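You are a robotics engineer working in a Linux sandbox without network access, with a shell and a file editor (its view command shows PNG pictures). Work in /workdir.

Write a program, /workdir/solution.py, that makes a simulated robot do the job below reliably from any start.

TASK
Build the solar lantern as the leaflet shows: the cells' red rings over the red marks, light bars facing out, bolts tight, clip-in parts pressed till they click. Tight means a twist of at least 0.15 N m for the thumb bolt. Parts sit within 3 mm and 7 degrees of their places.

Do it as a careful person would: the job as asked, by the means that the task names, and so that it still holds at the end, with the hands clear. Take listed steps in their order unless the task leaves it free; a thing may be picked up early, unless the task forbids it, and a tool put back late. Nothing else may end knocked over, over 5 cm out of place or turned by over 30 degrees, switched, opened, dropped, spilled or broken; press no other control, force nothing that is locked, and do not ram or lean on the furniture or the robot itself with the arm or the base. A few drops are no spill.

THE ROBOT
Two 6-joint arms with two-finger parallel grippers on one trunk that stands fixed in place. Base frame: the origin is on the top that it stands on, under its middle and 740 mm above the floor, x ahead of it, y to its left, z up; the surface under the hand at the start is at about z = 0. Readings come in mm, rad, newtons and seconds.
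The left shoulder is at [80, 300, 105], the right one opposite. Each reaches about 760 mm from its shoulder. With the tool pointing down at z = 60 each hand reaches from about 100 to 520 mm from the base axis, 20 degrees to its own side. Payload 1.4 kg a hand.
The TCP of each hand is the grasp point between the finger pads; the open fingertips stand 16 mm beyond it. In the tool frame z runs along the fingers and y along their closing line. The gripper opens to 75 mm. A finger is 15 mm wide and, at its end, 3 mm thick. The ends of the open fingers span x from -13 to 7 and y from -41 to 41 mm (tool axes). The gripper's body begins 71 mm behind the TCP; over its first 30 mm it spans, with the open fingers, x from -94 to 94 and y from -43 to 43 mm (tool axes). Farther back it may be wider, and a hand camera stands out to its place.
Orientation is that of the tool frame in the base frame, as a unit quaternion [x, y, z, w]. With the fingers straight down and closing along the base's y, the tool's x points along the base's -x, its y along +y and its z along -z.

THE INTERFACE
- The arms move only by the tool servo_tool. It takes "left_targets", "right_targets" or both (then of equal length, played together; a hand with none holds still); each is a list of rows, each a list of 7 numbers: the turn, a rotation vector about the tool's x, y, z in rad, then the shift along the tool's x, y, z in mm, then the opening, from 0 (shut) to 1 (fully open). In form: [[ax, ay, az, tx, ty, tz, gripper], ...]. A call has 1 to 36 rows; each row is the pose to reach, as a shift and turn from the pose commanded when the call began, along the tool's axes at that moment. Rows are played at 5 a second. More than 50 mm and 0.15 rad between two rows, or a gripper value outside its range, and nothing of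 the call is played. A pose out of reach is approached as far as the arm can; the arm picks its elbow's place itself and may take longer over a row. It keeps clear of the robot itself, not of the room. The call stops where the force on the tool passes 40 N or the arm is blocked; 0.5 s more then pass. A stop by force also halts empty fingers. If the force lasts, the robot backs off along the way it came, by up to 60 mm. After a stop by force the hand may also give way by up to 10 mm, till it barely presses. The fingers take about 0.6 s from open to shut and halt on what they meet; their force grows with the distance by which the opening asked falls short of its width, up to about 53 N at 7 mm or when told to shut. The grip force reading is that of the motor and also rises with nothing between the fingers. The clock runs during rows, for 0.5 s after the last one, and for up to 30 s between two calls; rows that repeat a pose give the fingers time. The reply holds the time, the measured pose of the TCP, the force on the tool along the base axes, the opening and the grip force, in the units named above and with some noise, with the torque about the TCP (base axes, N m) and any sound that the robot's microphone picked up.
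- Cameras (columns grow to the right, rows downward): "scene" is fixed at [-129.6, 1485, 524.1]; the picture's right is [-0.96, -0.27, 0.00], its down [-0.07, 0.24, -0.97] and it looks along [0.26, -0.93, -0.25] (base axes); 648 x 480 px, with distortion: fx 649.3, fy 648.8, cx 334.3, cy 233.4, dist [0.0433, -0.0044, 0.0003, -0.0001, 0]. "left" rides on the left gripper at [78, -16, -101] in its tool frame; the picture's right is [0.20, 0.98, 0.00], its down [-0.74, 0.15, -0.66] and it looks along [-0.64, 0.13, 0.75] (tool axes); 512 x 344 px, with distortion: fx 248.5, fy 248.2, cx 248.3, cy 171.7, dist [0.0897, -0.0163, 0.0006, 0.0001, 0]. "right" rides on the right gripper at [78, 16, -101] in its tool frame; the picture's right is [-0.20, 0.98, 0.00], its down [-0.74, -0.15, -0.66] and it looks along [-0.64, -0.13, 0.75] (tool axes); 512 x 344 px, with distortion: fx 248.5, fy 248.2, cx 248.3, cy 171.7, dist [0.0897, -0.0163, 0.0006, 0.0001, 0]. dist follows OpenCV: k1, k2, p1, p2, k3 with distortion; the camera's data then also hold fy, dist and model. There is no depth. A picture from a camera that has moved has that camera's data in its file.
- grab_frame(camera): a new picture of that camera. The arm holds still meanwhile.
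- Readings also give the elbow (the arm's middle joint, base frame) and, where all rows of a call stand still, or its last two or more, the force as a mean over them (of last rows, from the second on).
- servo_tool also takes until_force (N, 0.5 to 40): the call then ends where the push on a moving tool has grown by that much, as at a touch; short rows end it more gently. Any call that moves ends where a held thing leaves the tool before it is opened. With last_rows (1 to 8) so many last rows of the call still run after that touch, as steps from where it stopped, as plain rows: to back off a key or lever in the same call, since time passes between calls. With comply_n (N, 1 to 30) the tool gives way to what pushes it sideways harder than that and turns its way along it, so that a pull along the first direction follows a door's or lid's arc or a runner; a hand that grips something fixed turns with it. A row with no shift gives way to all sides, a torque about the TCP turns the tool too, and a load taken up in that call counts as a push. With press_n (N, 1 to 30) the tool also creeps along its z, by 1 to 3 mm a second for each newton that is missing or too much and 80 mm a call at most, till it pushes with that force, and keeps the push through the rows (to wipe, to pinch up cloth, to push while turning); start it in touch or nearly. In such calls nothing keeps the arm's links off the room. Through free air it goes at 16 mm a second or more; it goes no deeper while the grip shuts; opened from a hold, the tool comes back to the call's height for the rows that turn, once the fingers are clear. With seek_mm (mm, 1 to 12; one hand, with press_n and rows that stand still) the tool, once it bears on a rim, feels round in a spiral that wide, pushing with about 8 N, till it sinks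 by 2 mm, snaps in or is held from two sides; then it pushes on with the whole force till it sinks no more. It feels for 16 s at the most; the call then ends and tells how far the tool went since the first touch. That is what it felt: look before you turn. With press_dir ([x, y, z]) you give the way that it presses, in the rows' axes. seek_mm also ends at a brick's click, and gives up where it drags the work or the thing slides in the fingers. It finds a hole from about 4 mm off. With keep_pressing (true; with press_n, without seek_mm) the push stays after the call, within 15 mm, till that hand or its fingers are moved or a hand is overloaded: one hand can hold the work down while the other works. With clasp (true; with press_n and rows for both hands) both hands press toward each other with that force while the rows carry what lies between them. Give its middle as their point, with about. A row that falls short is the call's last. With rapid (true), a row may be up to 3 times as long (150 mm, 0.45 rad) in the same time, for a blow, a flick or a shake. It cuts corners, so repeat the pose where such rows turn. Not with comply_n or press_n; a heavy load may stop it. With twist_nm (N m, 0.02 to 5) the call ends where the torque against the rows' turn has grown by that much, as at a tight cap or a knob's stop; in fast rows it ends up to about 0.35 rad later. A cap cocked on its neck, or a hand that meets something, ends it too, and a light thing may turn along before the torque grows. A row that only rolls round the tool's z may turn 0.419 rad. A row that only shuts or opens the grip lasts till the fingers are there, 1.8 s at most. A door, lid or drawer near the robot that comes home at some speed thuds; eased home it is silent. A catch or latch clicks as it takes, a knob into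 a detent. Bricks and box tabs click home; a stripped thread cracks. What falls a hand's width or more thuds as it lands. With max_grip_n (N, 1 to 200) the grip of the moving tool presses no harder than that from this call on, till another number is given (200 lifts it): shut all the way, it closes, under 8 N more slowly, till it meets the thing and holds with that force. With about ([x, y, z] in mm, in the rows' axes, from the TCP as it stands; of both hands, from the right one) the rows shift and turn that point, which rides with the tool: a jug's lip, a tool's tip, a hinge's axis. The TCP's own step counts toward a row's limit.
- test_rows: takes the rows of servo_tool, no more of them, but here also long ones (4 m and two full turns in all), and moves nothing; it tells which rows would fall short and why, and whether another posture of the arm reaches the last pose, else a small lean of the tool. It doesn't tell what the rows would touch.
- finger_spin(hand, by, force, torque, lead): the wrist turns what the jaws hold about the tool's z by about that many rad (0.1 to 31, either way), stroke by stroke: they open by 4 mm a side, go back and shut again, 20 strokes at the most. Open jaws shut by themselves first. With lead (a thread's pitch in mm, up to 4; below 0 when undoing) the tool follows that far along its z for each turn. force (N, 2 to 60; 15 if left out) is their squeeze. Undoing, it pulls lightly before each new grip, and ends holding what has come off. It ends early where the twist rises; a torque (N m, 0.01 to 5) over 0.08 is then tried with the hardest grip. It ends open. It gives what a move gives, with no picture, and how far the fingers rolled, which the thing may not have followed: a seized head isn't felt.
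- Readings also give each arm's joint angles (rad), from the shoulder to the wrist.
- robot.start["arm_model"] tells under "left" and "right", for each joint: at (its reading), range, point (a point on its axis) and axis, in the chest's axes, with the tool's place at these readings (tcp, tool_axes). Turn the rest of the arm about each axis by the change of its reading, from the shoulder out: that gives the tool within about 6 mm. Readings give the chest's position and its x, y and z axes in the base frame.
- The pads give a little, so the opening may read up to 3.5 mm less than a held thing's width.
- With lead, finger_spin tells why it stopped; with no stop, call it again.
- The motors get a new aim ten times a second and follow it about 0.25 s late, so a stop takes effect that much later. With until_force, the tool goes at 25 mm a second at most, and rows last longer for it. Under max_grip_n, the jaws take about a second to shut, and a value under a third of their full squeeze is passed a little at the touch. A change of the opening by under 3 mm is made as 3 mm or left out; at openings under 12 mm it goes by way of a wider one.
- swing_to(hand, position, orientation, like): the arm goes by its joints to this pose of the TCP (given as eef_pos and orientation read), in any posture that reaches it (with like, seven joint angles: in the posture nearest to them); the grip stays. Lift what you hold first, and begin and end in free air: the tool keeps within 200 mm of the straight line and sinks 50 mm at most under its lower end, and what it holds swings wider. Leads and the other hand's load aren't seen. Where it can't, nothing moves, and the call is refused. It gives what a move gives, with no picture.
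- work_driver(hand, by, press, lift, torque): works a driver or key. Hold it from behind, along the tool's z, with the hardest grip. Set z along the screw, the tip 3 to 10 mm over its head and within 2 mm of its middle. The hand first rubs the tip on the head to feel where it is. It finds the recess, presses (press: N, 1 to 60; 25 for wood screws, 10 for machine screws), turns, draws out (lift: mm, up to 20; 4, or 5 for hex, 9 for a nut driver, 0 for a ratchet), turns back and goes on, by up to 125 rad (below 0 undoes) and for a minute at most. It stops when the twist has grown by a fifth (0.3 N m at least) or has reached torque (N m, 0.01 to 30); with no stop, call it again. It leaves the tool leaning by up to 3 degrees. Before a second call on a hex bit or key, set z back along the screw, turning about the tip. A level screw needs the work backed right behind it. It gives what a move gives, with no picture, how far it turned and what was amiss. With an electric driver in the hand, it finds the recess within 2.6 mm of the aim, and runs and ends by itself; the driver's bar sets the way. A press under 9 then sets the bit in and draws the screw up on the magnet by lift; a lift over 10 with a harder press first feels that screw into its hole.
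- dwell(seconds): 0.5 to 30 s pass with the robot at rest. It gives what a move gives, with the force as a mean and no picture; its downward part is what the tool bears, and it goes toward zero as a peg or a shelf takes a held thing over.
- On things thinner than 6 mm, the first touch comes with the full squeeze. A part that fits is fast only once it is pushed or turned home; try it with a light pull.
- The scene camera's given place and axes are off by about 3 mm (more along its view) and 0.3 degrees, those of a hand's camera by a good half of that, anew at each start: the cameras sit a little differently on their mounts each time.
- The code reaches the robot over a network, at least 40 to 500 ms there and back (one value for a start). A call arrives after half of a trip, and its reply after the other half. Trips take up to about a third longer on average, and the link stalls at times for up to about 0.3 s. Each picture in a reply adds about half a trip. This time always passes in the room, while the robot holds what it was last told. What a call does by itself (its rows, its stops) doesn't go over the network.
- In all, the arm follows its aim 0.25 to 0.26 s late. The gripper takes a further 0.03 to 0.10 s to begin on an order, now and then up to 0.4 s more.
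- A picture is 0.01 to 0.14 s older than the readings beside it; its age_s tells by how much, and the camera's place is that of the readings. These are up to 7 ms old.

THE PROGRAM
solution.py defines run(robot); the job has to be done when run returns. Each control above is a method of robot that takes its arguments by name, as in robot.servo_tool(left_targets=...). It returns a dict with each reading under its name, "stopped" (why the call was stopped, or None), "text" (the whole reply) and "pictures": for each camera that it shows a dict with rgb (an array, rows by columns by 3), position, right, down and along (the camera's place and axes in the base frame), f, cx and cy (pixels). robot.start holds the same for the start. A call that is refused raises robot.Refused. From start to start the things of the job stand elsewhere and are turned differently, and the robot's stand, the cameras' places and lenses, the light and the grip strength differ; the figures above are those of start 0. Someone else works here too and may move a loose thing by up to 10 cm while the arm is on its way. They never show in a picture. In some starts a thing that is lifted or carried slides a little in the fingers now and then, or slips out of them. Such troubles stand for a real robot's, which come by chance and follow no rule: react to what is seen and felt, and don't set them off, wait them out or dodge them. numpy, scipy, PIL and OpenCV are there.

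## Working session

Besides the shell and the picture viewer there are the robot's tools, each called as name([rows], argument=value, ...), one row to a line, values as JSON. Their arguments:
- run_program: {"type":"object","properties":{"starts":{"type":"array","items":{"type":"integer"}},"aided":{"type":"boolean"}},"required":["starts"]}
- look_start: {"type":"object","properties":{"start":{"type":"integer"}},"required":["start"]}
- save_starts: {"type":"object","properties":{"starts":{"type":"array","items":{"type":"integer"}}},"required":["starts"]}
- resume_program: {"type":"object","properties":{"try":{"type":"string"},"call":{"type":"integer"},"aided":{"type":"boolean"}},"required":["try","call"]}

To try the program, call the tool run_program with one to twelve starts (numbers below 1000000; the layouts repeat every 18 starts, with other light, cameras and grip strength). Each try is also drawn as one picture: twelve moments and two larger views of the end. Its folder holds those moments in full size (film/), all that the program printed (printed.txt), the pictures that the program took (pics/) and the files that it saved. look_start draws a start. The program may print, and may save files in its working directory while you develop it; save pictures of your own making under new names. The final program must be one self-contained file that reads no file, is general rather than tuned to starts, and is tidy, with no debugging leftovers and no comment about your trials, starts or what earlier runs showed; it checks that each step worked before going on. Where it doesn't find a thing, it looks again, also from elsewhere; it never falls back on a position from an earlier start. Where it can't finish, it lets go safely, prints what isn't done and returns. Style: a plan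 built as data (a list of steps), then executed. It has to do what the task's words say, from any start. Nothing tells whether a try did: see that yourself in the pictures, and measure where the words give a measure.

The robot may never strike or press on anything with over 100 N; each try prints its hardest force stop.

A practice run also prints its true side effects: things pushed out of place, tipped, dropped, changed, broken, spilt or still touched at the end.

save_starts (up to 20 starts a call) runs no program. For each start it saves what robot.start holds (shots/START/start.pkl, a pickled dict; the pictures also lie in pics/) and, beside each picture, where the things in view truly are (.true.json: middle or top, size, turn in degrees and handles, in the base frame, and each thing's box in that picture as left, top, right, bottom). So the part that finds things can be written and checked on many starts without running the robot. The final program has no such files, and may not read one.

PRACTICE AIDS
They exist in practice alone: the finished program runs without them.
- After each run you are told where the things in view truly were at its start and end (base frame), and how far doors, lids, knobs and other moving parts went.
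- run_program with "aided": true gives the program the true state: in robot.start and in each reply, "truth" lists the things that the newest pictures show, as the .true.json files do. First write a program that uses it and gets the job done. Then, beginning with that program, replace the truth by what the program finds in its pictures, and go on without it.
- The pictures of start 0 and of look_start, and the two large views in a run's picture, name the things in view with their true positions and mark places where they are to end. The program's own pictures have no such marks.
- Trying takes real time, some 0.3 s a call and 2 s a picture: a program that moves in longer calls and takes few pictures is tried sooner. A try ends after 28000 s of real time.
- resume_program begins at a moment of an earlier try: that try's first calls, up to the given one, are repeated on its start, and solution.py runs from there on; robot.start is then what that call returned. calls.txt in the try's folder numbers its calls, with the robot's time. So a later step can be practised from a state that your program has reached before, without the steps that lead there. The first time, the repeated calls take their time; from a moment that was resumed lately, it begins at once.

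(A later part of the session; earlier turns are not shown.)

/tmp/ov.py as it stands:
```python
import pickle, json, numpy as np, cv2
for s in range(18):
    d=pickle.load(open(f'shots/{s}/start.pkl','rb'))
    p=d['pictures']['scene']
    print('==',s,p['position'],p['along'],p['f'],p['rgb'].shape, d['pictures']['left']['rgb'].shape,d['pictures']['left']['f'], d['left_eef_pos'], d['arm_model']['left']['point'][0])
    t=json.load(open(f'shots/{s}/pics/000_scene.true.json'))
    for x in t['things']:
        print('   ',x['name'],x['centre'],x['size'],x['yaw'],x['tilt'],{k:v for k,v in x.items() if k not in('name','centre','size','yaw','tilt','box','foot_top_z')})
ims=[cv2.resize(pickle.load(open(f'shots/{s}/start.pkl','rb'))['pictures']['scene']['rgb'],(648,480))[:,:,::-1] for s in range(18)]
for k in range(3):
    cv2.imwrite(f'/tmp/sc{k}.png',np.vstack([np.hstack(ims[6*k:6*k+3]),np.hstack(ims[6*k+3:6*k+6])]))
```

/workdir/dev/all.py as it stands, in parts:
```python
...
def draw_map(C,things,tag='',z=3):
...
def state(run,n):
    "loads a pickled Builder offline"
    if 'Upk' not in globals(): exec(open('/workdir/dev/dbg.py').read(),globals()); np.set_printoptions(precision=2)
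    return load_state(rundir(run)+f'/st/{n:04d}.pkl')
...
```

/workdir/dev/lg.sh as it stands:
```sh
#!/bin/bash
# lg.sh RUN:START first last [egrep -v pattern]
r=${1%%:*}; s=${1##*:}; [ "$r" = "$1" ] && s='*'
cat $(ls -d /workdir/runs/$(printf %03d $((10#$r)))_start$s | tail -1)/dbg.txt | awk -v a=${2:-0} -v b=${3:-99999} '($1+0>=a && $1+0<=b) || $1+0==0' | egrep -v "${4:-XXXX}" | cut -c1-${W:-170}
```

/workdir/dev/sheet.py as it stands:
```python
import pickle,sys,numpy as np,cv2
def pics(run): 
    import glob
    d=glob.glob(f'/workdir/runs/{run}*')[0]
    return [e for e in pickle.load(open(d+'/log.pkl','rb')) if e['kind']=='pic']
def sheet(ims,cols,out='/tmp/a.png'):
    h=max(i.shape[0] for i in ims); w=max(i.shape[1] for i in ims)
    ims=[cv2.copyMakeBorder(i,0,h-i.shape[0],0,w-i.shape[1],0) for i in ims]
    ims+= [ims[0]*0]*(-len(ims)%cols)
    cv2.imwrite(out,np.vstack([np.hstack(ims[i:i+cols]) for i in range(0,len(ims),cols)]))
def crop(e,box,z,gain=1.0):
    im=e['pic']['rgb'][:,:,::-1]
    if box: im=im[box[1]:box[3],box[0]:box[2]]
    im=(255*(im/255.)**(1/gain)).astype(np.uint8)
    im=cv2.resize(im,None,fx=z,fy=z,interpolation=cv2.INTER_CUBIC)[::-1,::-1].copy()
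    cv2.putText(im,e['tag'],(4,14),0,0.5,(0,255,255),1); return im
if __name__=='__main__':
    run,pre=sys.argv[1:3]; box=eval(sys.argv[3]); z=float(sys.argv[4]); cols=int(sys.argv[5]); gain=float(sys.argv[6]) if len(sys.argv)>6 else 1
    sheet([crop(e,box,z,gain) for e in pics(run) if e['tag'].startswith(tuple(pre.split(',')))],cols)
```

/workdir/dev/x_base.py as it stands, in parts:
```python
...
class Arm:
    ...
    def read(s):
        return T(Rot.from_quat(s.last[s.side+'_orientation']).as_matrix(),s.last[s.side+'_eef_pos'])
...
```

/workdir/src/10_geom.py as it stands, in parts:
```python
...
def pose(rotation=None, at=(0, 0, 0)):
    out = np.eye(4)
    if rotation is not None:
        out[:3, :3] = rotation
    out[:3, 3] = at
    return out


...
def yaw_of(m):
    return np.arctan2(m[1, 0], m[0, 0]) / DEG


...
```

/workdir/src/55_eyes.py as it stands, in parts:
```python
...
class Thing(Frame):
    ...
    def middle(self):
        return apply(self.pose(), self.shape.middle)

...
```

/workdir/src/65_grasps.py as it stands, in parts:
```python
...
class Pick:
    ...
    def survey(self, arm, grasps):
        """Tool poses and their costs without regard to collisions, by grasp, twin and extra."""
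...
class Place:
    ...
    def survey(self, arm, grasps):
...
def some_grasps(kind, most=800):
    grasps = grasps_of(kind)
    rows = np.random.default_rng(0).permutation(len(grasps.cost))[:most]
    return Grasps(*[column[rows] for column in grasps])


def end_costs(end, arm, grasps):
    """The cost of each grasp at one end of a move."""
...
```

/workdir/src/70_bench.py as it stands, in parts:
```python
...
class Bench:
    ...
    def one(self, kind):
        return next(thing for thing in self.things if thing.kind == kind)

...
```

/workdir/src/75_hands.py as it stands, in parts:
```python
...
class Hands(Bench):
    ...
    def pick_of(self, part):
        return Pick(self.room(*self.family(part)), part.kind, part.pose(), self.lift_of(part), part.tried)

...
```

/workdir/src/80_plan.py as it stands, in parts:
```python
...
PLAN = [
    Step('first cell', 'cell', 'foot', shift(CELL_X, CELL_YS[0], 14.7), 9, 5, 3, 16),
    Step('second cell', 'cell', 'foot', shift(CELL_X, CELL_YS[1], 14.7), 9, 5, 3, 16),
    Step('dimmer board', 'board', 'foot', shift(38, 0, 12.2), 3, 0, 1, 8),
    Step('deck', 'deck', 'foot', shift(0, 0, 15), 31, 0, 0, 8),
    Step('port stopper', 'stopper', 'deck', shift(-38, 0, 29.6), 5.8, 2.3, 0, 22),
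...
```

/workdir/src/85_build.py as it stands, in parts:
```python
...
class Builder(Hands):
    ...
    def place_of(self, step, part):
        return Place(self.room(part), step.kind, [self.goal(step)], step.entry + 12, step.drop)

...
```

```bash
cd /workdir && cat dev/all.py dev/ov.py dev/raw.py dev/cl.py; ls runs | tail -15
```

```text
import os; os.environ['OMP_NUM_THREADS']=os.environ['OPENBLAS_NUM_THREADS']='1'
import glob,pickle,sys,time,json
for f in sorted(glob.glob('/workdir/src/*.py')): exec(compile(open(f).read(),f,'exec'))
cv2.setNumThreads(1)
np.set_printoptions(precision=2,suppress=True,linewidth=170)
sys.path.insert(0,'/workdir/dev')
from sheet import sheet
def getlog(pat): return pickle.load(open(sorted(glob.glob(f'/workdir/runs/{pat}/log.pkl'))[-1],'rb'))
def survey_log(s): return getlog(f'00[89]_start{s}' if s<14 else f'010_start{s}')
def truths(log):
    T={}
    for n,k,r in log:
        for x in r.get('truth') or []: T[(x['name'],tuple(x['centre']))]=x
    return list(T.values())
def overlay(view,things,z=2,box=None,gain=1.3,tag='',only=None):
    pic=view.picture; cam=view.camera(); P=[]
    for t in things:
        if t.known and (only is None or t in only) and view.share_in_sight(t.shape,t.pose())>0:
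            P.append(Outline(pic,cam,view.scene(t,things),2.0).pixels)
    P=np.vstack(P) if P else np.zeros((0,2))
    if box is None: box=(0,0,512,290) if only is None or not len(P) else np.r_[np.maximum(P.min(0)-15,0),np.minimum(P.max(0)+15,pic.size)].astype(int)
    if z>50: z=min(z/(box[2]-box[0]),0.75*z/(box[3]-box[1]))
    im=(255*(pic.rgb[box[1]:box[3],box[0]:box[2],::-1]/255)**(1/gain)).astype(np.uint8)
    im=cv2.resize(im,None,fx=z,fy=z,interpolation=cv2.INTER_CUBIC)
    for p in P:
        q=(p-box[:2]+0.5)*z-0.5
        cv2.circle(im,tuple(int(v) for v in np.rint(q*16)),9,(255,0,255),-1,cv2.LINE_AA,4)
    im=im[::-1,::-1].copy(); cv2.putText(im,tag,(4,14),0,0.5,(0,255,255),1); return im
class Stub: pass
def rundir(run):
    a,_,b=str(run).partition(':'); return sorted(glob.glob(f'/workdir/runs/{int(a):03d}_start{b or "*"}'))[-1]
def replay_survey(s):
    log=survey_log(s); R=Stub(); R.start=log[0][2]; B=Belief(); A={k:Arm(R,B,k) for k in('left','right')}; views=[]; A['left'].other,A['right'].other=A['right'],A['left']
    for n,k,r in log[1:]:
        if n=='grab_frame': views.append(View(A[k['camera']],r['pictures'][k['camera']]))
        else: [a.take_reading(r) for a in A.values()]
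    return log,B,A,views
def compare(view,things,t,size=200,tag=''):
    "real crop beside rendered crop"
    pic=view.picture; cam=view.camera(); P=pic.project(apply(inv(cam)@t.pose(),t.shape.skin)); c=(P.min(0)+P.max(0))/2; h=(P.max(0)-P.min(0)).max()/2+6
    g=np.linspace(h,-h,size); px=np.stack(np.meshgrid(g,g),-1)+c
    real=lookup(pic.rgb,px,cv2.INTER_CUBIC); col=trace(view.scene(t,things),cam[:3,3],pic.rays(px)@cam[:3,:3].T)[1].reshape(size,size,3)
    im=np.clip(np.vstack([real,col])[...,::-1],0,255).astype(np.uint8).copy(); cv2.putText(im,tag,(2,12),0,0.45,(0,255,255),1); return im
def draw_map(C,things,tag='',z=3):
    C.distance(np.zeros((1,3))); h=C.heights
    im=np.zeros(h.shape+(3,),np.uint8); im[C.bare]=(80,80,20); im[h>0]=cv2.applyColorMap(np.clip(h,0,255).astype(np.uint8),cv2.COLORMAP_AUTUMN)[h>0]; im[h>160]=(200,200,200)
    im=cv2.resize(im,None,fx=z,fy=z,interpolation=cv2.INTER_NEAREST)
    for t in things:
        if t.known:
            for p in apply(t.pose(),t.shape.skin):
                q=((p-GRID_LOW)/CELL+0.5)*z; im[int(np.clip(q[0],0,im.shape[0]-1)),int(np.clip(q[1],0,im.shape[1]-1))]=(255,255,0) if t.kind not in('handle','core','knob','stopper','disc','globe') else (255,0,255)
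    im=im[::-1,::-1].copy(); cv2.putText(im,tag,(4,14),0,0.5,(0,255,255),1); return im
def state(run,n):
    "loads a pickled Builder offline"
    if 'Upk' not in globals(): exec(open('/workdir/dev/dbg.py').read(),globals()); np.set_printoptions(precision=2)
    return load_state(rundir(run)+f'/st/{n:04d}.pkl')
def why(end,arm,G):
    t,c=end.survey(arm,G); rows=np.flatnonzero(np.isfinite(c.min((1,2))))
    o=best_options(end,arm,G,rows,t,c) if len(rows) else []
    return {int(r):x.cost for r,x in zip(rows,o) if x.cost<np.inf},len(rows)
# usage: ov.py run:start first last [cols] [size] [plain|full]
exec(open('/workdir/dev/ds.py').read())
a,b=int(sys.argv[2]),int(sys.argv[3]); cols=int(sys.argv[4]) if len(sys.argv)>4 else 5; S=int(sys.argv[5]) if len(sys.argv)>5 else 340
opt=' '.join(sys.argv[6:]); ims=[]
for f in sorted(glob.glob(rundir(sys.argv[1])+'/ov/*.pkl')):
    name=f.split('/')[-1][:-4]
    if not a<=int(name[:4])<=b: continue
    s=Shot(f); ks=[i for i,t in enumerate(s.d['things']) if t[2] and i!=s.k]+[s.k]
    Ps=[P for k in ks if k is not None for P in [Outline(s.picture,s.cam,s.scene(k),3.0).pixels] if len(P)]
    P=Ps[-1] if Ps else np.array([[0,0],[511,343.]])
    c=(P.min(0)+P.max(0))/2; h=max((P.max(0)-P.min(0)).max()/2+25,55)
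    if 'full' in opt: c=np.array([256,172.]); h=256
    z=S/(2*h); M=np.array([[-z,0,S/2+z*c[0]],[0,-z,S/2+z*c[1]]])
    im=cv2.warpAffine((255*(s.picture.rgb[...,::-1]/255)**(1/1.3)).astype(np.uint8),M,(S,S),flags=cv2.INTER_CUBIC)
    for k,Q in enumerate(Ps if 'plain' not in opt else []):
        for p in Q@M[:,:2].T+M[:,2]: cv2.circle(im,tuple(int(v) for v in np.rint(p*16)),10,(255,0,255) if k==len(Ps)-1 else (255,255,0),-1,cv2.LINE_AA,4)
    cv2.putText(im,name,(4,14),0,0.5,(0,255,255),1); ims.append(im)
sheet(ims,cols)
exec(open('/workdir/dev/ds.py').read())
ims=[]
for n,im in rawpics(sys.argv[1],int(sys.argv[2]),int(sys.argv[3])):
    z=float(sys.argv[5]) if len(sys.argv)>5 else 1; im=cv2.resize((255*(im/255)**(1/1.3)).astype(np.uint8),None,fx=z,fy=z,interpolation=cv2.INTER_CUBIC); cv2.putText(im,str(n),(4,14),0,0.5,(0,255,255),1); ims.append(im)
sheet(ims,int(sys.argv[4]) if len(sys.argv)>4 else 3)
exec(open('/workdir/dev/ds.py').read())
for n,name,kw,r in calls(sys.argv[1],int(sys.argv[2]),int(sys.argv[3])):
    s='left' if 'left_targets' in kw or kw.get('hand')=='left' or kw.get('camera')=='left' else 'right'
    T=kw.get(s+'_targets')
    print(n,name[:5],s[0],len(T) if T else '',f'o{T[-1][6]*75:.0f}' if T else '',{k:v for k,v in kw.items() if k in('max_grip_n','twist_nm')} or '',r.get(s+'_eef_pos'),'w',r.get(s+'_gripper_width'),'g',r.get(s+'_grip_force'),r.get(s+'_mean force') or r.get(s+'_contact_force'),r.get('stopped') or '')
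022_start1
022_start2
022_start3
022_start4
022_start6
023_start1
023_start10
023_start2
023_start3
023_start4
023_start5
023_start6
023_start7
023_start8
023_start9
```

```bash
cd /workdir && grep -n "STATE before" runs/023_start5/dbg.txt | tail -4; W=200 dev/lg.sh 23:5 0 99999 | tail -60
```

```text
319:600 STATE before thumb bolt 2 t=896 cpu=143
343:654 STATE before tightening thumb bolt 1 t=977 cpu=147
351:672 STATE before tightening thumb bolt 2 t=1019 cpu=149
359:689 STATE before solar panel t=1058 cpu=150
624 insert doubt 0.51
627 peck [0. 0.] -> [-2.2  0.7 122.3  0.8  0.9 -0.1] lowest 2.50
630 peck [-0.4 -0.1] -> [-2.1  1.4 122.6  1.1  0.4  0.2] lowest 2.50
633 peck [-0.1 -1.6] -> [0.1 -0.3 122.5  0.8  0.5  0.1] lowest 2.50
636 see r bolt 0.77
635 see l foot 0.77; deck 0.76; roof 0.79; bolt 0.75
649 peck [0.5 -0. ] -> [1.7 -0.6 2.5 -0.3 -0.5 0.3] lowest 2.50
649 release [1.7 -0.6 2.5 -0.3 -0.5 0.3]
653 see r roof 0.83 [-0.4 1.5 0.8 -0. -0. -0.4]; bolt 0.79 [0.1 0.9 -0.6 -0.6 0.1 -0. ]
654 see l foot 0.67 [-0.4 1.5 0.  0.  0. -0.2]; deck 0.72; roof 0.75; bolt 0.89
654 misfit [0.17 -0.10]  no truth
654 STATE before tightening thumb bolt 1 t=977 cpu=147
654 screw right 21 lean 0
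657 see r foot 0.44 [-1.2 -0.2 -0.2 -0.  0. -0.1]; deck 0.86; roof 0.84; bolt 0.85 [-0.1 0.3 -1.1 -0.1 -0.1 0.1]
660 see r foot 0.55 [0.8 -2.5 -0.6 -0.1 -0.  0.1]; deck 0.60 [-0. -0.2 1.  0. -0.1 0.7]; roof 0.74 [0.1 -2.1 0.5 0.7 -0.1 -0.2]; bolt 0.86
663 sweep True w 20.5 head 145.6 no truth
666 see r foot 0.33; deck 0.56; roof 0.75; bolt 0.81
669 sweep False w 21.1 head 145.0 no truth
669 tighten True
672 STATE before tightening thumb bolt 2 t=1019 cpu=149
672 screw left 18 lean 15
675 see l deck 0.58 [-1.3 -0.5 0.3 -0.  0.1 -0.3]; roof 0.76 [-0.3 -0. -1.  0.1 -0. -0.3]; bolt 0.87
678 see l roof 0.84; bolt 0.82
680 sweep True w 20.5 head 145.7 no truth
683 see l roof 0.85; bolt 0.87
686 sweep False w 20.8 head 145.3 no truth
686 tighten True
689 STATE before solar panel t=1058 cpu=150
689 take panel left c8.8 w66 | lean 12 x0 o75 c0.9 | lean 12 x5 o75 c3.5 no truth
691 see l tray 0.75; panel 0.80
699 see l panel 0.77 [0. -0.4 0.1 -1.5 0. -0.6]
699 held w 64.6 no truth
703 see l panel 0.76; deck 0.78 [0.4 0.8 0.4 -0.3 0. -0.2]; roof 0.64
702 see r foot 0.75 [-0.7 0.3 -0.5 0. -0. -0.1]; deck 0.78; roof 0.64; panel 0.63
706 see l panel 0.64; deck 0.75; roof 0.59
705 see r foot 0.81; deck 0.79; roof 0.71; panel 0.72
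707 peck [0 0] -> [-0.1 0.2 2.3 0.8 -0.1 -0. ] lowest 0.00
710 see l panel 0.75; deck 0.73; roof 0.61
709 see r deck 0.77; roof 0.68; panel 0.63
716 release [-1.1 -3.  3.9 -0.4 0.5 -0. ]
720 see l deck 0.71 [-1.  0.6 -0. -0.1 0. -0.1]; roof 0.60; panel 0.82 [0. -2.  1.3 -2.7 -0.1 -0.6]
721 see r foot 0.72; deck 0.81; roof 0.66; panel 0.00
721 misfit [2.03 1.62]  no truth
721 poke 22
730 push 22 [-0.5 -0.1 -0.6]
733 see r roof 0.84; panel 0.74 [0. -1.1 -0.3 -1. -0.4 -0.2]
733 misfit [3.12 1.93]  no truth
733 SETBACK the panel does not sit right
733 take panel right c11.4 w44 | lean 12 x8 o62 c4.7 | lean 12 x5 o56 c3.3 no truth
735 see r panel 0.76
743 see r panel 0.69 [-2.1 0.7 0.7 -1.6 0.3 -0.8]
743 held w 42.6 no truth
747 see r panel 0.64; roof 0.79 [-0.3 1.4 0.4 0. -0.1 -0.1]
746 see l deck 0.62 [-1.3 2.2 -1.4 0.3 0. -0.1]; roof 0.57; panel 0.49 [0.3 -0.6 3.6 -0.8 0.3 1.4]
748 SETBACK the panel does not lie in the fingers as planned
748 put aside right panel
748 TROUBLE there is no place to put the panel down
748 put aside right panel
748 TROUBLE there is no place to put the panel down
750 STATE end t=1127 cpu=160
```

```bash
cd /workdir && python3 dev/cl.py 23:5 705 720; python3 dev/ov.py 23:5 705 748 4 420
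```

```text
705 grab_ r    None w None g None None 
706 grab_ l    None w None g None None 
707 servo l 6 o0  [235.1, -44.7, 155.9] w 64.6 g 57.8 [1.6, -2.5, 4.7] 
708 servo l 5 o0  [235.0, -45.1, 157.8] w 64.6 g 57.8 [-2.0, 3.5, -2.7] 
709 grab_ r    None w None g None None 
710 grab_ l    None w None g None None 
711 servo l 2 o0  [235.2, -44.5, 156.6] w 64.6 g 57.3 [2.9, -5.1, 2.5] 
712 servo l 2 o0  [234.2, -44.0, 156.3] w 64.6 g 57.9 [-0.1, 0.0, -0.1] 
713 servo l 2 o0  [234.9, -43.3, 156.7] w 64.6 g 57.7 [-2.1, 3.8, -2.4] 
714 servo l 2 o0  [235.5, -46.2, 158.7] w 64.6 g 57.6 [-0.6, 2.1, -1.1] 
715 servo l 2 o0  [234.7, -43.3, 157.2] w 64.6 g 58.4 [0.6, -2.9, 1.8] 
716 servo l 2 o0  [234.3, -41.7, 157.5] w 64.6 g 56.9 [-0.9, 2.4, -1.8] 
717 servo l 1 o0  [234.2, -41.7, 157.5] w 64.6 g 57.9 [-1.0, 1.6, -1.3] 
718 servo l 4 o75 {'max_grip_n': 200} [234.1, -41.8, 157.6] w 74.6 g 0.1 [-0.83, 1.54, -1.14] 
719 servo l 5 o75  [231.8, -37.6, 178.3] w 74.6 g 0.1 [-3.1, 5.0, -3.4] 
720 grab_ l    None w None g None None 
```

View /tmp/a.png

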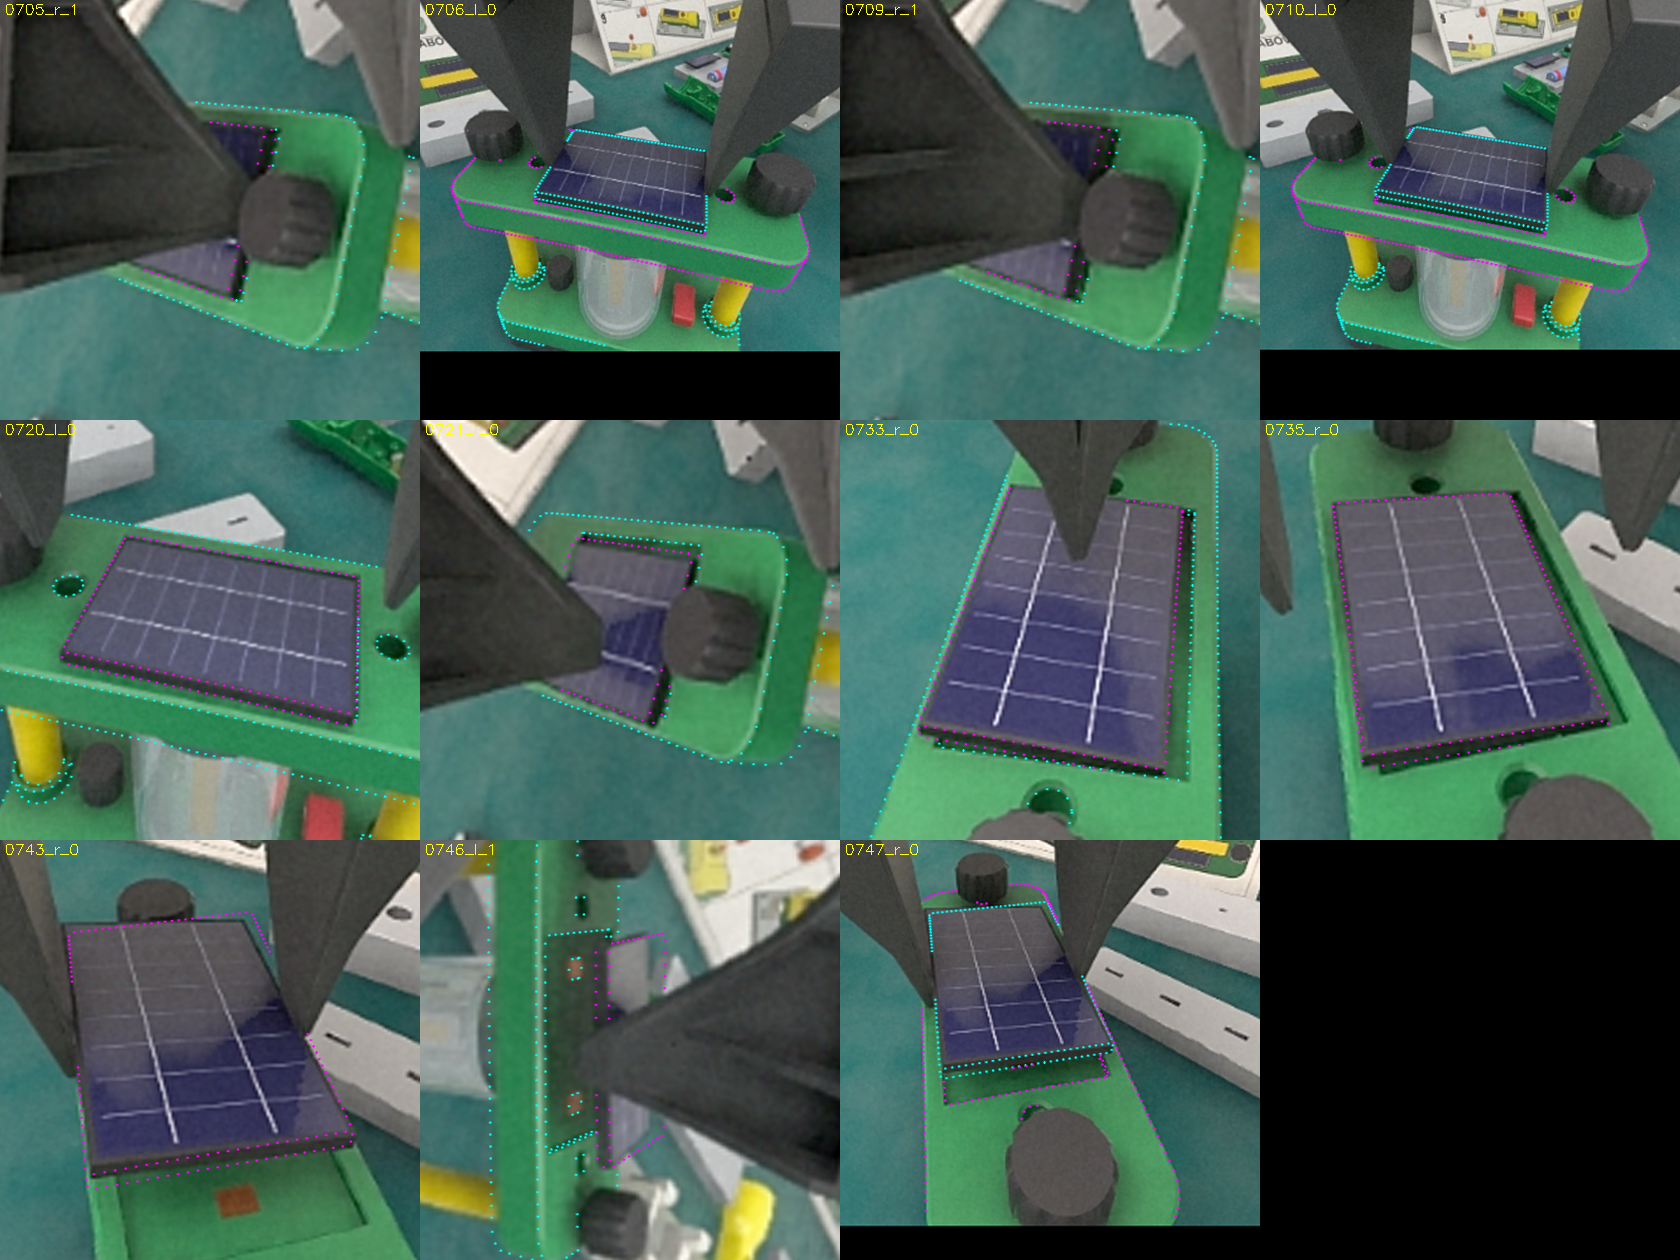

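```bash
cd /workdir && W=190 dev/lg.sh 23:7 0 99999 'see|find' | tail -32; echo; W=190 dev/lg.sh 23:8 0 99999 'find' | tail -62
```

```text
114 peck [0. 0.] -> [-1.1 1.7 6.5 0.1 0.1 -0. ] lowest 7.00
114 release [-1.1 1.7 6.5 0.1 0.1 -0. ]
115 # heard: snap
116 push 16 [-0.2 -0.3 -6.5]
119 clicked
119 STATE before dimmer board t=375 cpu=75
119 take board left c6.0 w13 | lean 6 x0 o31 c0.7 | lean 6 x0 o19 c1.7 true [265.0, 193.0, 37.0] yaw -90.0 tilt 0 (belief [266.1 191.3 37.4] -90) on foot [34.8 162.9 37. ]
130 held w 12.0 true [266.0, 193.0, 59.0] yaw -89.0 tilt 0 (belief [267.9 191.7 59.1] -90) on foot [35.8 162.6 59. ]
137 insert doubt 0.50
140 peck [0. 0.] -> [-0.7 0.4 -0.4 0.3 0.2 0.1] lowest 1.50
140 release [-0.7 0.4 -0.4 0.3 0.2 0.1]
142 push 8 [0.2 0.2 0.1]
147 misfit [0.69 0.24]  true [324.0, 41.0, 29.0] yaw -160.0 tilt 0 (belief [324.8 38.  29.2] -159) on foot [38.3 -0.1 29. ]
147 STATE before deck t=394 cpu=77
147 take deck left c2.9 w56 | lean 0 x0 o74 c0.8 | lean 0 x0 o68 c0.6 true [413.0, 129.0, 20.0] yaw -84.0 tilt 0 (belief [413.5 126.  19.5] -84) on foot [152.  52.2 20. ]
158 held w 55.6 true [412.0, 128.0, 37.0] yaw -84.0 tilt 0 (belief [413.6 126.9 38.4] -84) on foot [150.7 51.6 37. ]
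168 insert doubt 0.55
173 peck [0. 0.] -> [-0.1 -0.2 0.  0. -0.3 -0.2] lowest 2.50
173 release [-0.1 -0.2 0.  0. -0.3 -0.2]
175 push 8 [0.2 0.6 -0.3]
180 misfit [0.42 -0.03]  true [288.0, 28.0, 35.0] yaw 20.0 tilt 0 (belief [289.2 25.3 34.2] 20) on foot [-0. 0. 35.]
180 STATE before port stopper t=434 cpu=80
180 relay stopper
180 NO RELAY
180 relay stopper
180 NO RELAY
180 relay stopper
180 NO RELAY
180 relay stopper
180 NO RELAY
180 TROUBLE no hand can bring the stopper to its place
182 STATE end t=498 cpu=115

157 release [-1.  0.8 1.3 0.  0.6 -0.1]
159 push 8 [-0.1 -0.2 -0.3]
163 see l deck 0.85 [-1.1 1.7 0.8 -0.2 -0.1 -0. ]
164 see r foot 0.80; deck 0.76 [0.3 -1.4 -1. -0.3 0. -0.3]
164 misfit [0.39 0.05]  true [294.0, -51.0, 35.0] yaw -80.0 tilt 0 (belief [289.7 -39.6 34.3] -79) on foot [-1.  0.2 35. ]
164 STATE before port stopper t=425 cpu=70
164 relay stopper
164 take stopper left c5.7 w20 | lean 0 x0 o38 c1.2 | lean 0 x0 o32 c1.0 no truth
166 see l stopper 0.77 [0.1 -1.1 -0.5 -0.  0.2 -0. ]
173 see l stopper 0.51 [-0.8 -0.3 -1.6 -0.  2.9 -0.4]
173 held w 18.9 no truth
173 lay down left c5.7 w20 | lean 0 x0 o38 c1.2 | lean 0 x0 o32 c1.0 [346.2 320.2 19.5]
175 see l stopper 0.73
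181 see l stopper 0.78
181 relay stopper
181 take stopper left c7.6 w20 | lean 36 x0 o38 c1.9 | lean 49 x0 o32 c1.9 no truth
183 see l stopper 0.79 [-0.  1.3 1.8 0.5 0.  0. ]
191 see l stopper 0.94 [-0.8 0.3 -1.6 0.4 1.2 0.3]
191 held w 18.6 no truth
191 lay down left c7.6 w20 | lean 36 x0 o38 c1.9 | lean 49 x0 o32 c1.9 [342.8 339.  20. ]
193 see l stopper 0.82
199 see l stopper 0.59 [1.1 1.1 1.5 0.1 -0.1 2.8]
199 take stopper left c5.2 w20 | lean 0 x0 o38 c0.6 | lean 0 x0 o32 c1.2 no truth
201 see l stopper 0.77 [-1.9 -0.5 -0.7 -0. -0. -1. ]
207 see l stopper 0.81 [0.8 0.  0.1 0.1 -2. -0.1]
207 held w 18.9 no truth
211 see l stopper 0.83; foot 0.39; deck 0.82 [-0.2 -1.3 0.2 -0.2 -0. -0.2]
210 see r foot 0.84 [-1.5 1.  0.7 0.1 0.1 -0.4]; deck 0.74 [0.8 -0.7 -0.1 0.2 0.2 0.4]
211 no view right
212 see l stopper 0.81; foot 0.70; deck 0.79
215 see l stopper 0.78; foot 0.73 [0.1 0.9 -0.1 0. -0. -0. ]; deck 0.78
214 see r foot 0.75; deck 0.72
215 insert doubt 0.71
218 peck [0. 0.] -> [-0.3 -1.2 2.7 -0.3 0.2 -0.2] lowest 4.05
218 release [-0.3 -1.2 2.7 -0.3 0.2 -0.2]
220 push 22 [-0.2 -0.1 -0. ]
222 push 28 [0.1 -0. -0.4]
226 see l foot 0.60 [0.1 -1.  0.1 0. -0.  0. ]; deck 0.78; stopper 0.36
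227 see r foot 0.75 [0.1 1.1 0.1 0. -0. -0.3]; deck 0.72
229 see l foot 0.46; deck 0.73; stopper 0.26
230 NO TRAVEL right
232 see r deck 0.59 [1.2 -0.1 1.5 0.2 0.2 -0.7]; stopper 0.70 [0.2 -0.6 -0.1 0.6 -2.9 0.8]
232 misfit [0.65 0.14]  true [289.0, -23.0, 41.0] yaw -82.0 tilt 90 (belief [281.7 -3.1 35.9] -79) on foot [-29.4  0.1 41. ]
232 poke 22
239 push 22 [-0.8 -0.2 -1.2]
241 see l foot 0.40; deck 0.74 [-0.4 -0.5 1.2 0.1 -0.1 0.1]; stopper 0.27
244 see l foot 0.84 [0.6 1.6 0.8 0. -0.1 -0.4]; deck 0.82; stopper 0.40 [2.6 -1.1 4.  0.6 -0.5 2. ]
246 see r foot 0.31; deck 0.68 [-0.7 -1.4 1.3 0.  0.1 0.1]; stopper 0.48 [1. -0.3 -0.8 0.5 -1.9 -0.5]
246 misfit [4.23 3.31]  true [289.0, -24.0, 41.0] yaw 107.0 tilt 52 (belief [280.5 -6.1 39.5] -77) on foot [-28.4 -0.1 41. ]
246 SETBACK the stopper does not sit right
246 take stopper right c5.5 w20 | lean 5 x0 o38 c0.9 | lean 0 x0 o32 c1.2 true [289.0, -24.0, 41.0] yaw 107.0 tilt 52 (belief [280.5 -6.1 39.5] -77) on foot [-28.4 -0.1 41. ]
249 see r stopper 0.36
249 SETBACK the stopper is not where it was
249 STATE recover t=522 cpu=88
249 LOCATE stopper [280.5 -6.1 39.5] true [289.0, -24.0, 41.0] yaw 107.0 tilt 52 (belief [280.5 -6.1 39.5] -77) on foot [-28.4 -0.1 41. ]
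257 take stopper left c6.9 w20 | lean 0 x0 o38 c2.3 | lean 0 x0 o32 c1.2 no truth
260 see l foot 0.73; stopper 0.22
260 SETBACK the stopper is not where it was
260 STATE recover t=536 cpu=92
260 LOCATE stopper [280.6 -2.9 36.4] no truth
286 TROUBLE the stopper is not to be found
288 STATE end t=567 cpu=100
```

```bash
cd /workdir && python3 dev/cl.py 23:8 215 226; python3 dev/ov.py 23:8 199 232 5 340
```

```text
215 grab_ l    None w None g None None 
216 servo l 3 o0  [279.7, -8.6, 56.3] w 18.9 g 58.1 [-3.0, 2.3, -2.0] 
217 servo l 2 o0  [280.8, -10.1, 59.1] w 18.9 g 57.8 [-2.0, 1.1, -2.1] 
218 servo l 6 o0  [279.1, -10.9, 53.4] w 18.9 g 58.2 [2.4, -3.0, 6.2] 
219 servo l 8 o0  [277.9, -11.8, 49.6] w 18.9 g 57.7 [1.85, -1.78, 25.32] 
220 servo l 3 o0  [278.9, -10.9, 53.3] w 18.9 g 58.1 [1.9, -2.2, 6.5] 
221 servo l 8 o0  [277.0, -11.0, 47.0] w 18.9 g 58.1 [0.51, 1.14, 29.91] 
222 servo l 3 o0  [279.0, -11.0, 52.9] w 18.9 g 58.0 [1.3, -2.3, 9.1] 
223 servo l 1 o0  [279.4, -10.6, 53.4] w 18.9 g 57.6 [2.7, -4.7, 4.7] 
224 servo l 4 o32 {'max_grip_n': 200} [279.6, -10.7, 50.7] w 31.9 g 0.1 [0.79, -1.31, 1.65] 
225 servo l 4 o32  [278.7, -11.0, 68.9] w 31.9 g 0.0 [0.2, -0.1, -1.0] 
226 grab_ l    None w None g None None 
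```

View /tmp/a.png

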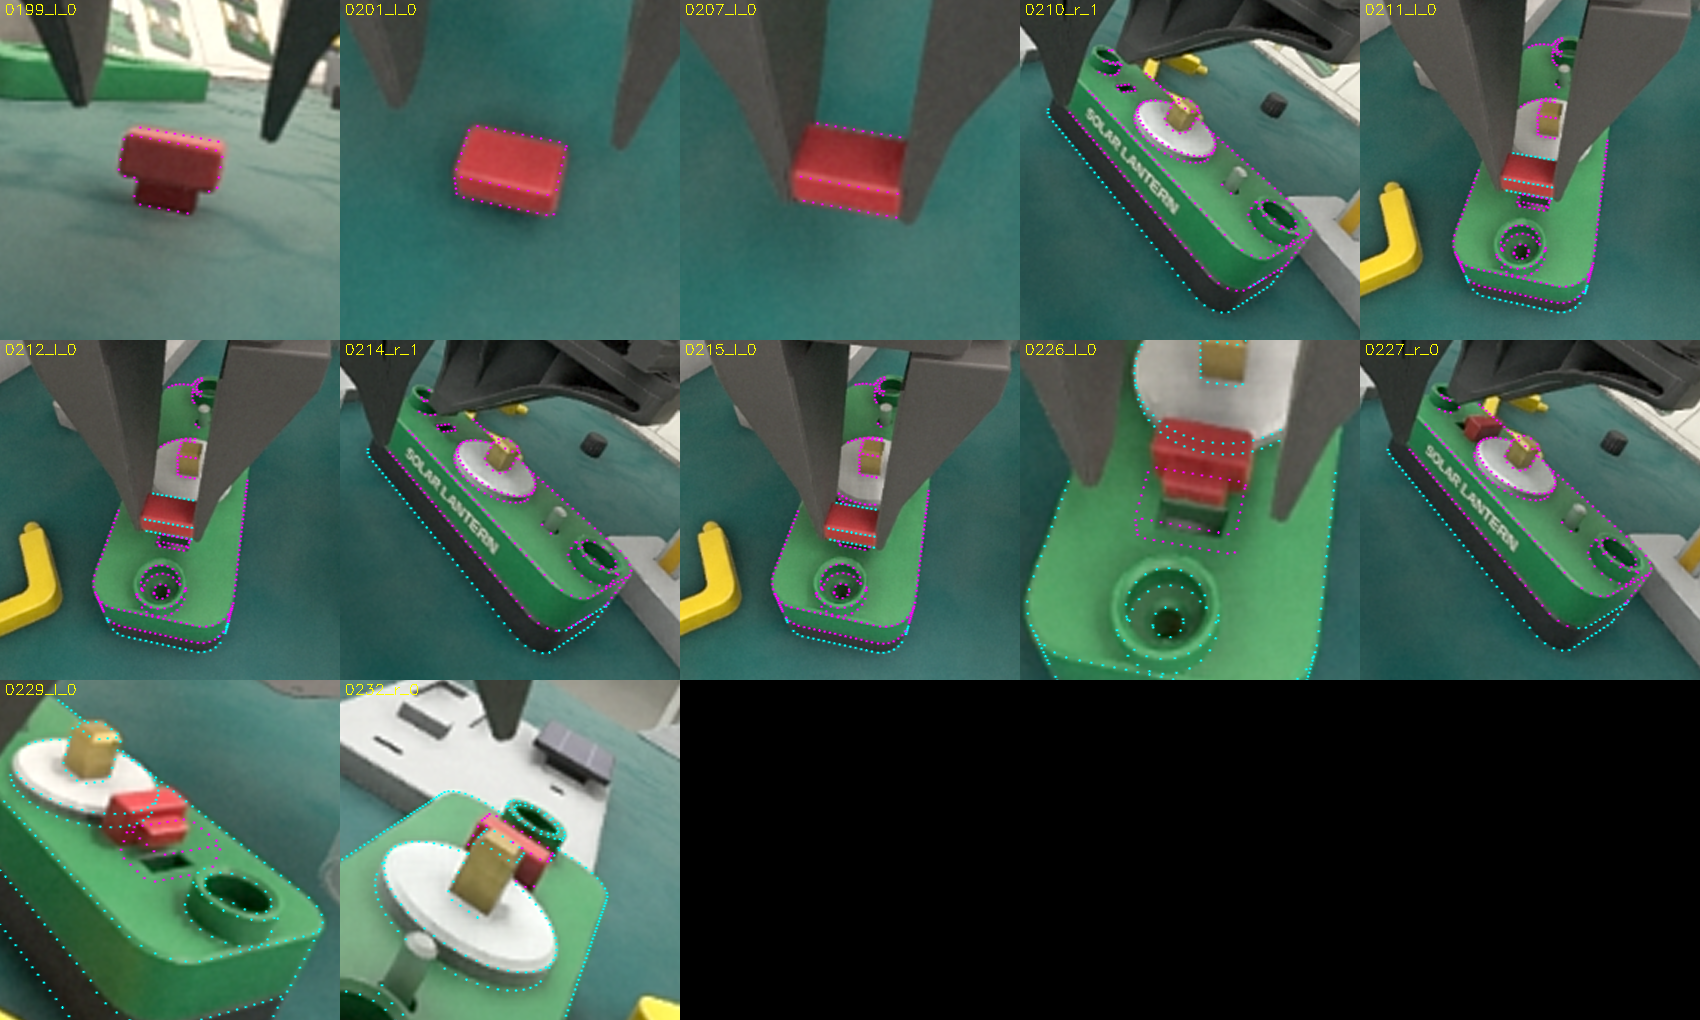

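```bash
cd /workdir && cat > /tmp/t1.py <<'E'
exec(open('/workdir/dev/all.py').read())
b=state('23:7',180)
step=PLAN[4]; part=b.one('stopper')
print(part.pose(), b.foot.pose()[:2,3], yaw_of(b.foot.pose()))
for t in b.things:
    if t.parent is None: print(t.kind,t.known,t.middle())
G=some_grasps('stopper'); pick,place=b.pick_of(part),b.place_of(step,part)
for arm in b.arms:
    for e in (pick,place):
        c=end_costs(e,arm,G); t,c0=e.survey(arm,G); print(arm.side,type(e).__name__,np.isfinite(c0.min((1,2))).sum(),np.isfinite(c).sum(),c.min())
cv2.imwrite('/tmp/a.png',draw_map(b.clutter,b.things,z=6))
E
python3 /tmp/t1.py; ls runs/023_start7 runs/023_start9; W=190 dev/lg.sh 23:9 0 99999 | tail -22
```

```text
[[  0.     0.86  -0.51 247.09]
 [  0.    -0.51  -0.86 396.23]
 [ -1.     0.    -0.     6.  ]
 [  0.     0.     0.     1.  ]] [288.78  25.62] 19.880238527033445
foot True [288.79  25.63  10.07]
roof True [506.12 225.93   8.  ]
tray True [298.31 214.92   6.28]
pillar rack True [ 440.12 -191.57   15.82]
bar rack True [ 305.57 -171.25    8.8 ]
handle True [180.89 121.14   6.13]
disc True [ 135.19 -228.76    8.49]
globe True [417.02 -14.15  36.98]
core True [ 543.6  -286.62   18.98]
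stopper True [243.49 390.23   6.  ]
knob True [378.13 -94.75   7.5 ]
left Pick 245 12 0.9077647780898528
left Place 170 22 1.1753885491789509
right Pick 139 0 inf
right Place 189 21 1.214821245865155
runs/023_start7:
calls.txt
dbg.txt
film
film.png
log.pkl
ov
pics
printed.txt
solution.py
st

runs/023_start9:
calls.txt
dbg.txt
film
film.png
log.pkl
pics
printed.txt
solution.py
st
34 find deck True true [416.0, 613.0, 20.0] yaw -82.0 tilt 0 (belief [420.7 617.6 19.5] -81) on foot [76.9 -311.7  20. ]
34 find foot True true [365.0, 296.0, 10.0] yaw 157.0 tilt 0 (belief [372.1 298.6 10. ] 156)
34 find roof True true [558.0, 497.0, 8.0] yaw -70.0 tilt 0 (belief [566.9 499.7  8. ] 110) on foot [-99.1 -260.4  8. ]
34 find tray True no truth
34 find pillar rack True no truth
34 find bar rack True no truth
34 find handle False 
34 find disc True true [222.0, 124.0, 9.0] yaw 48.0 tilt 0 (belief [229.4 139.7  8.5] -4) on foot [64.4 214.2  9. ]
34 find globe True true [136.0, 41.0, 37.0] yaw 23.0 tilt 0 (belief [141.6 45.6 37. ] 6) on foot [111.2 324.2 37. ]
34 find core True true [173.0, 419.0, 19.0] yaw -19.0 tilt 0 (belief [175.8 425.5 19. ] 71) on foot [224.8 -38.2 19. ]
34 find stopper True no truth
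34 find knob True true [401.0, 441.0, 8.0] yaw 94.0 tilt 0 (belief [404.8 449.3  7.5] -17) on foot [23.5 -147.5  8. ]
34 lead deck 0.02 False 
34 lead foot 0.00 False [[14.40 -11.10] [14.40 11.10]]
34 STATE before standing the foot t=169 cpu=33
34 STATE recover t=169 cpu=33
34 LOCATE handle None no truth
56 TROUBLE the handle is not to be found
58 STATE end t=256 cpu=45
```

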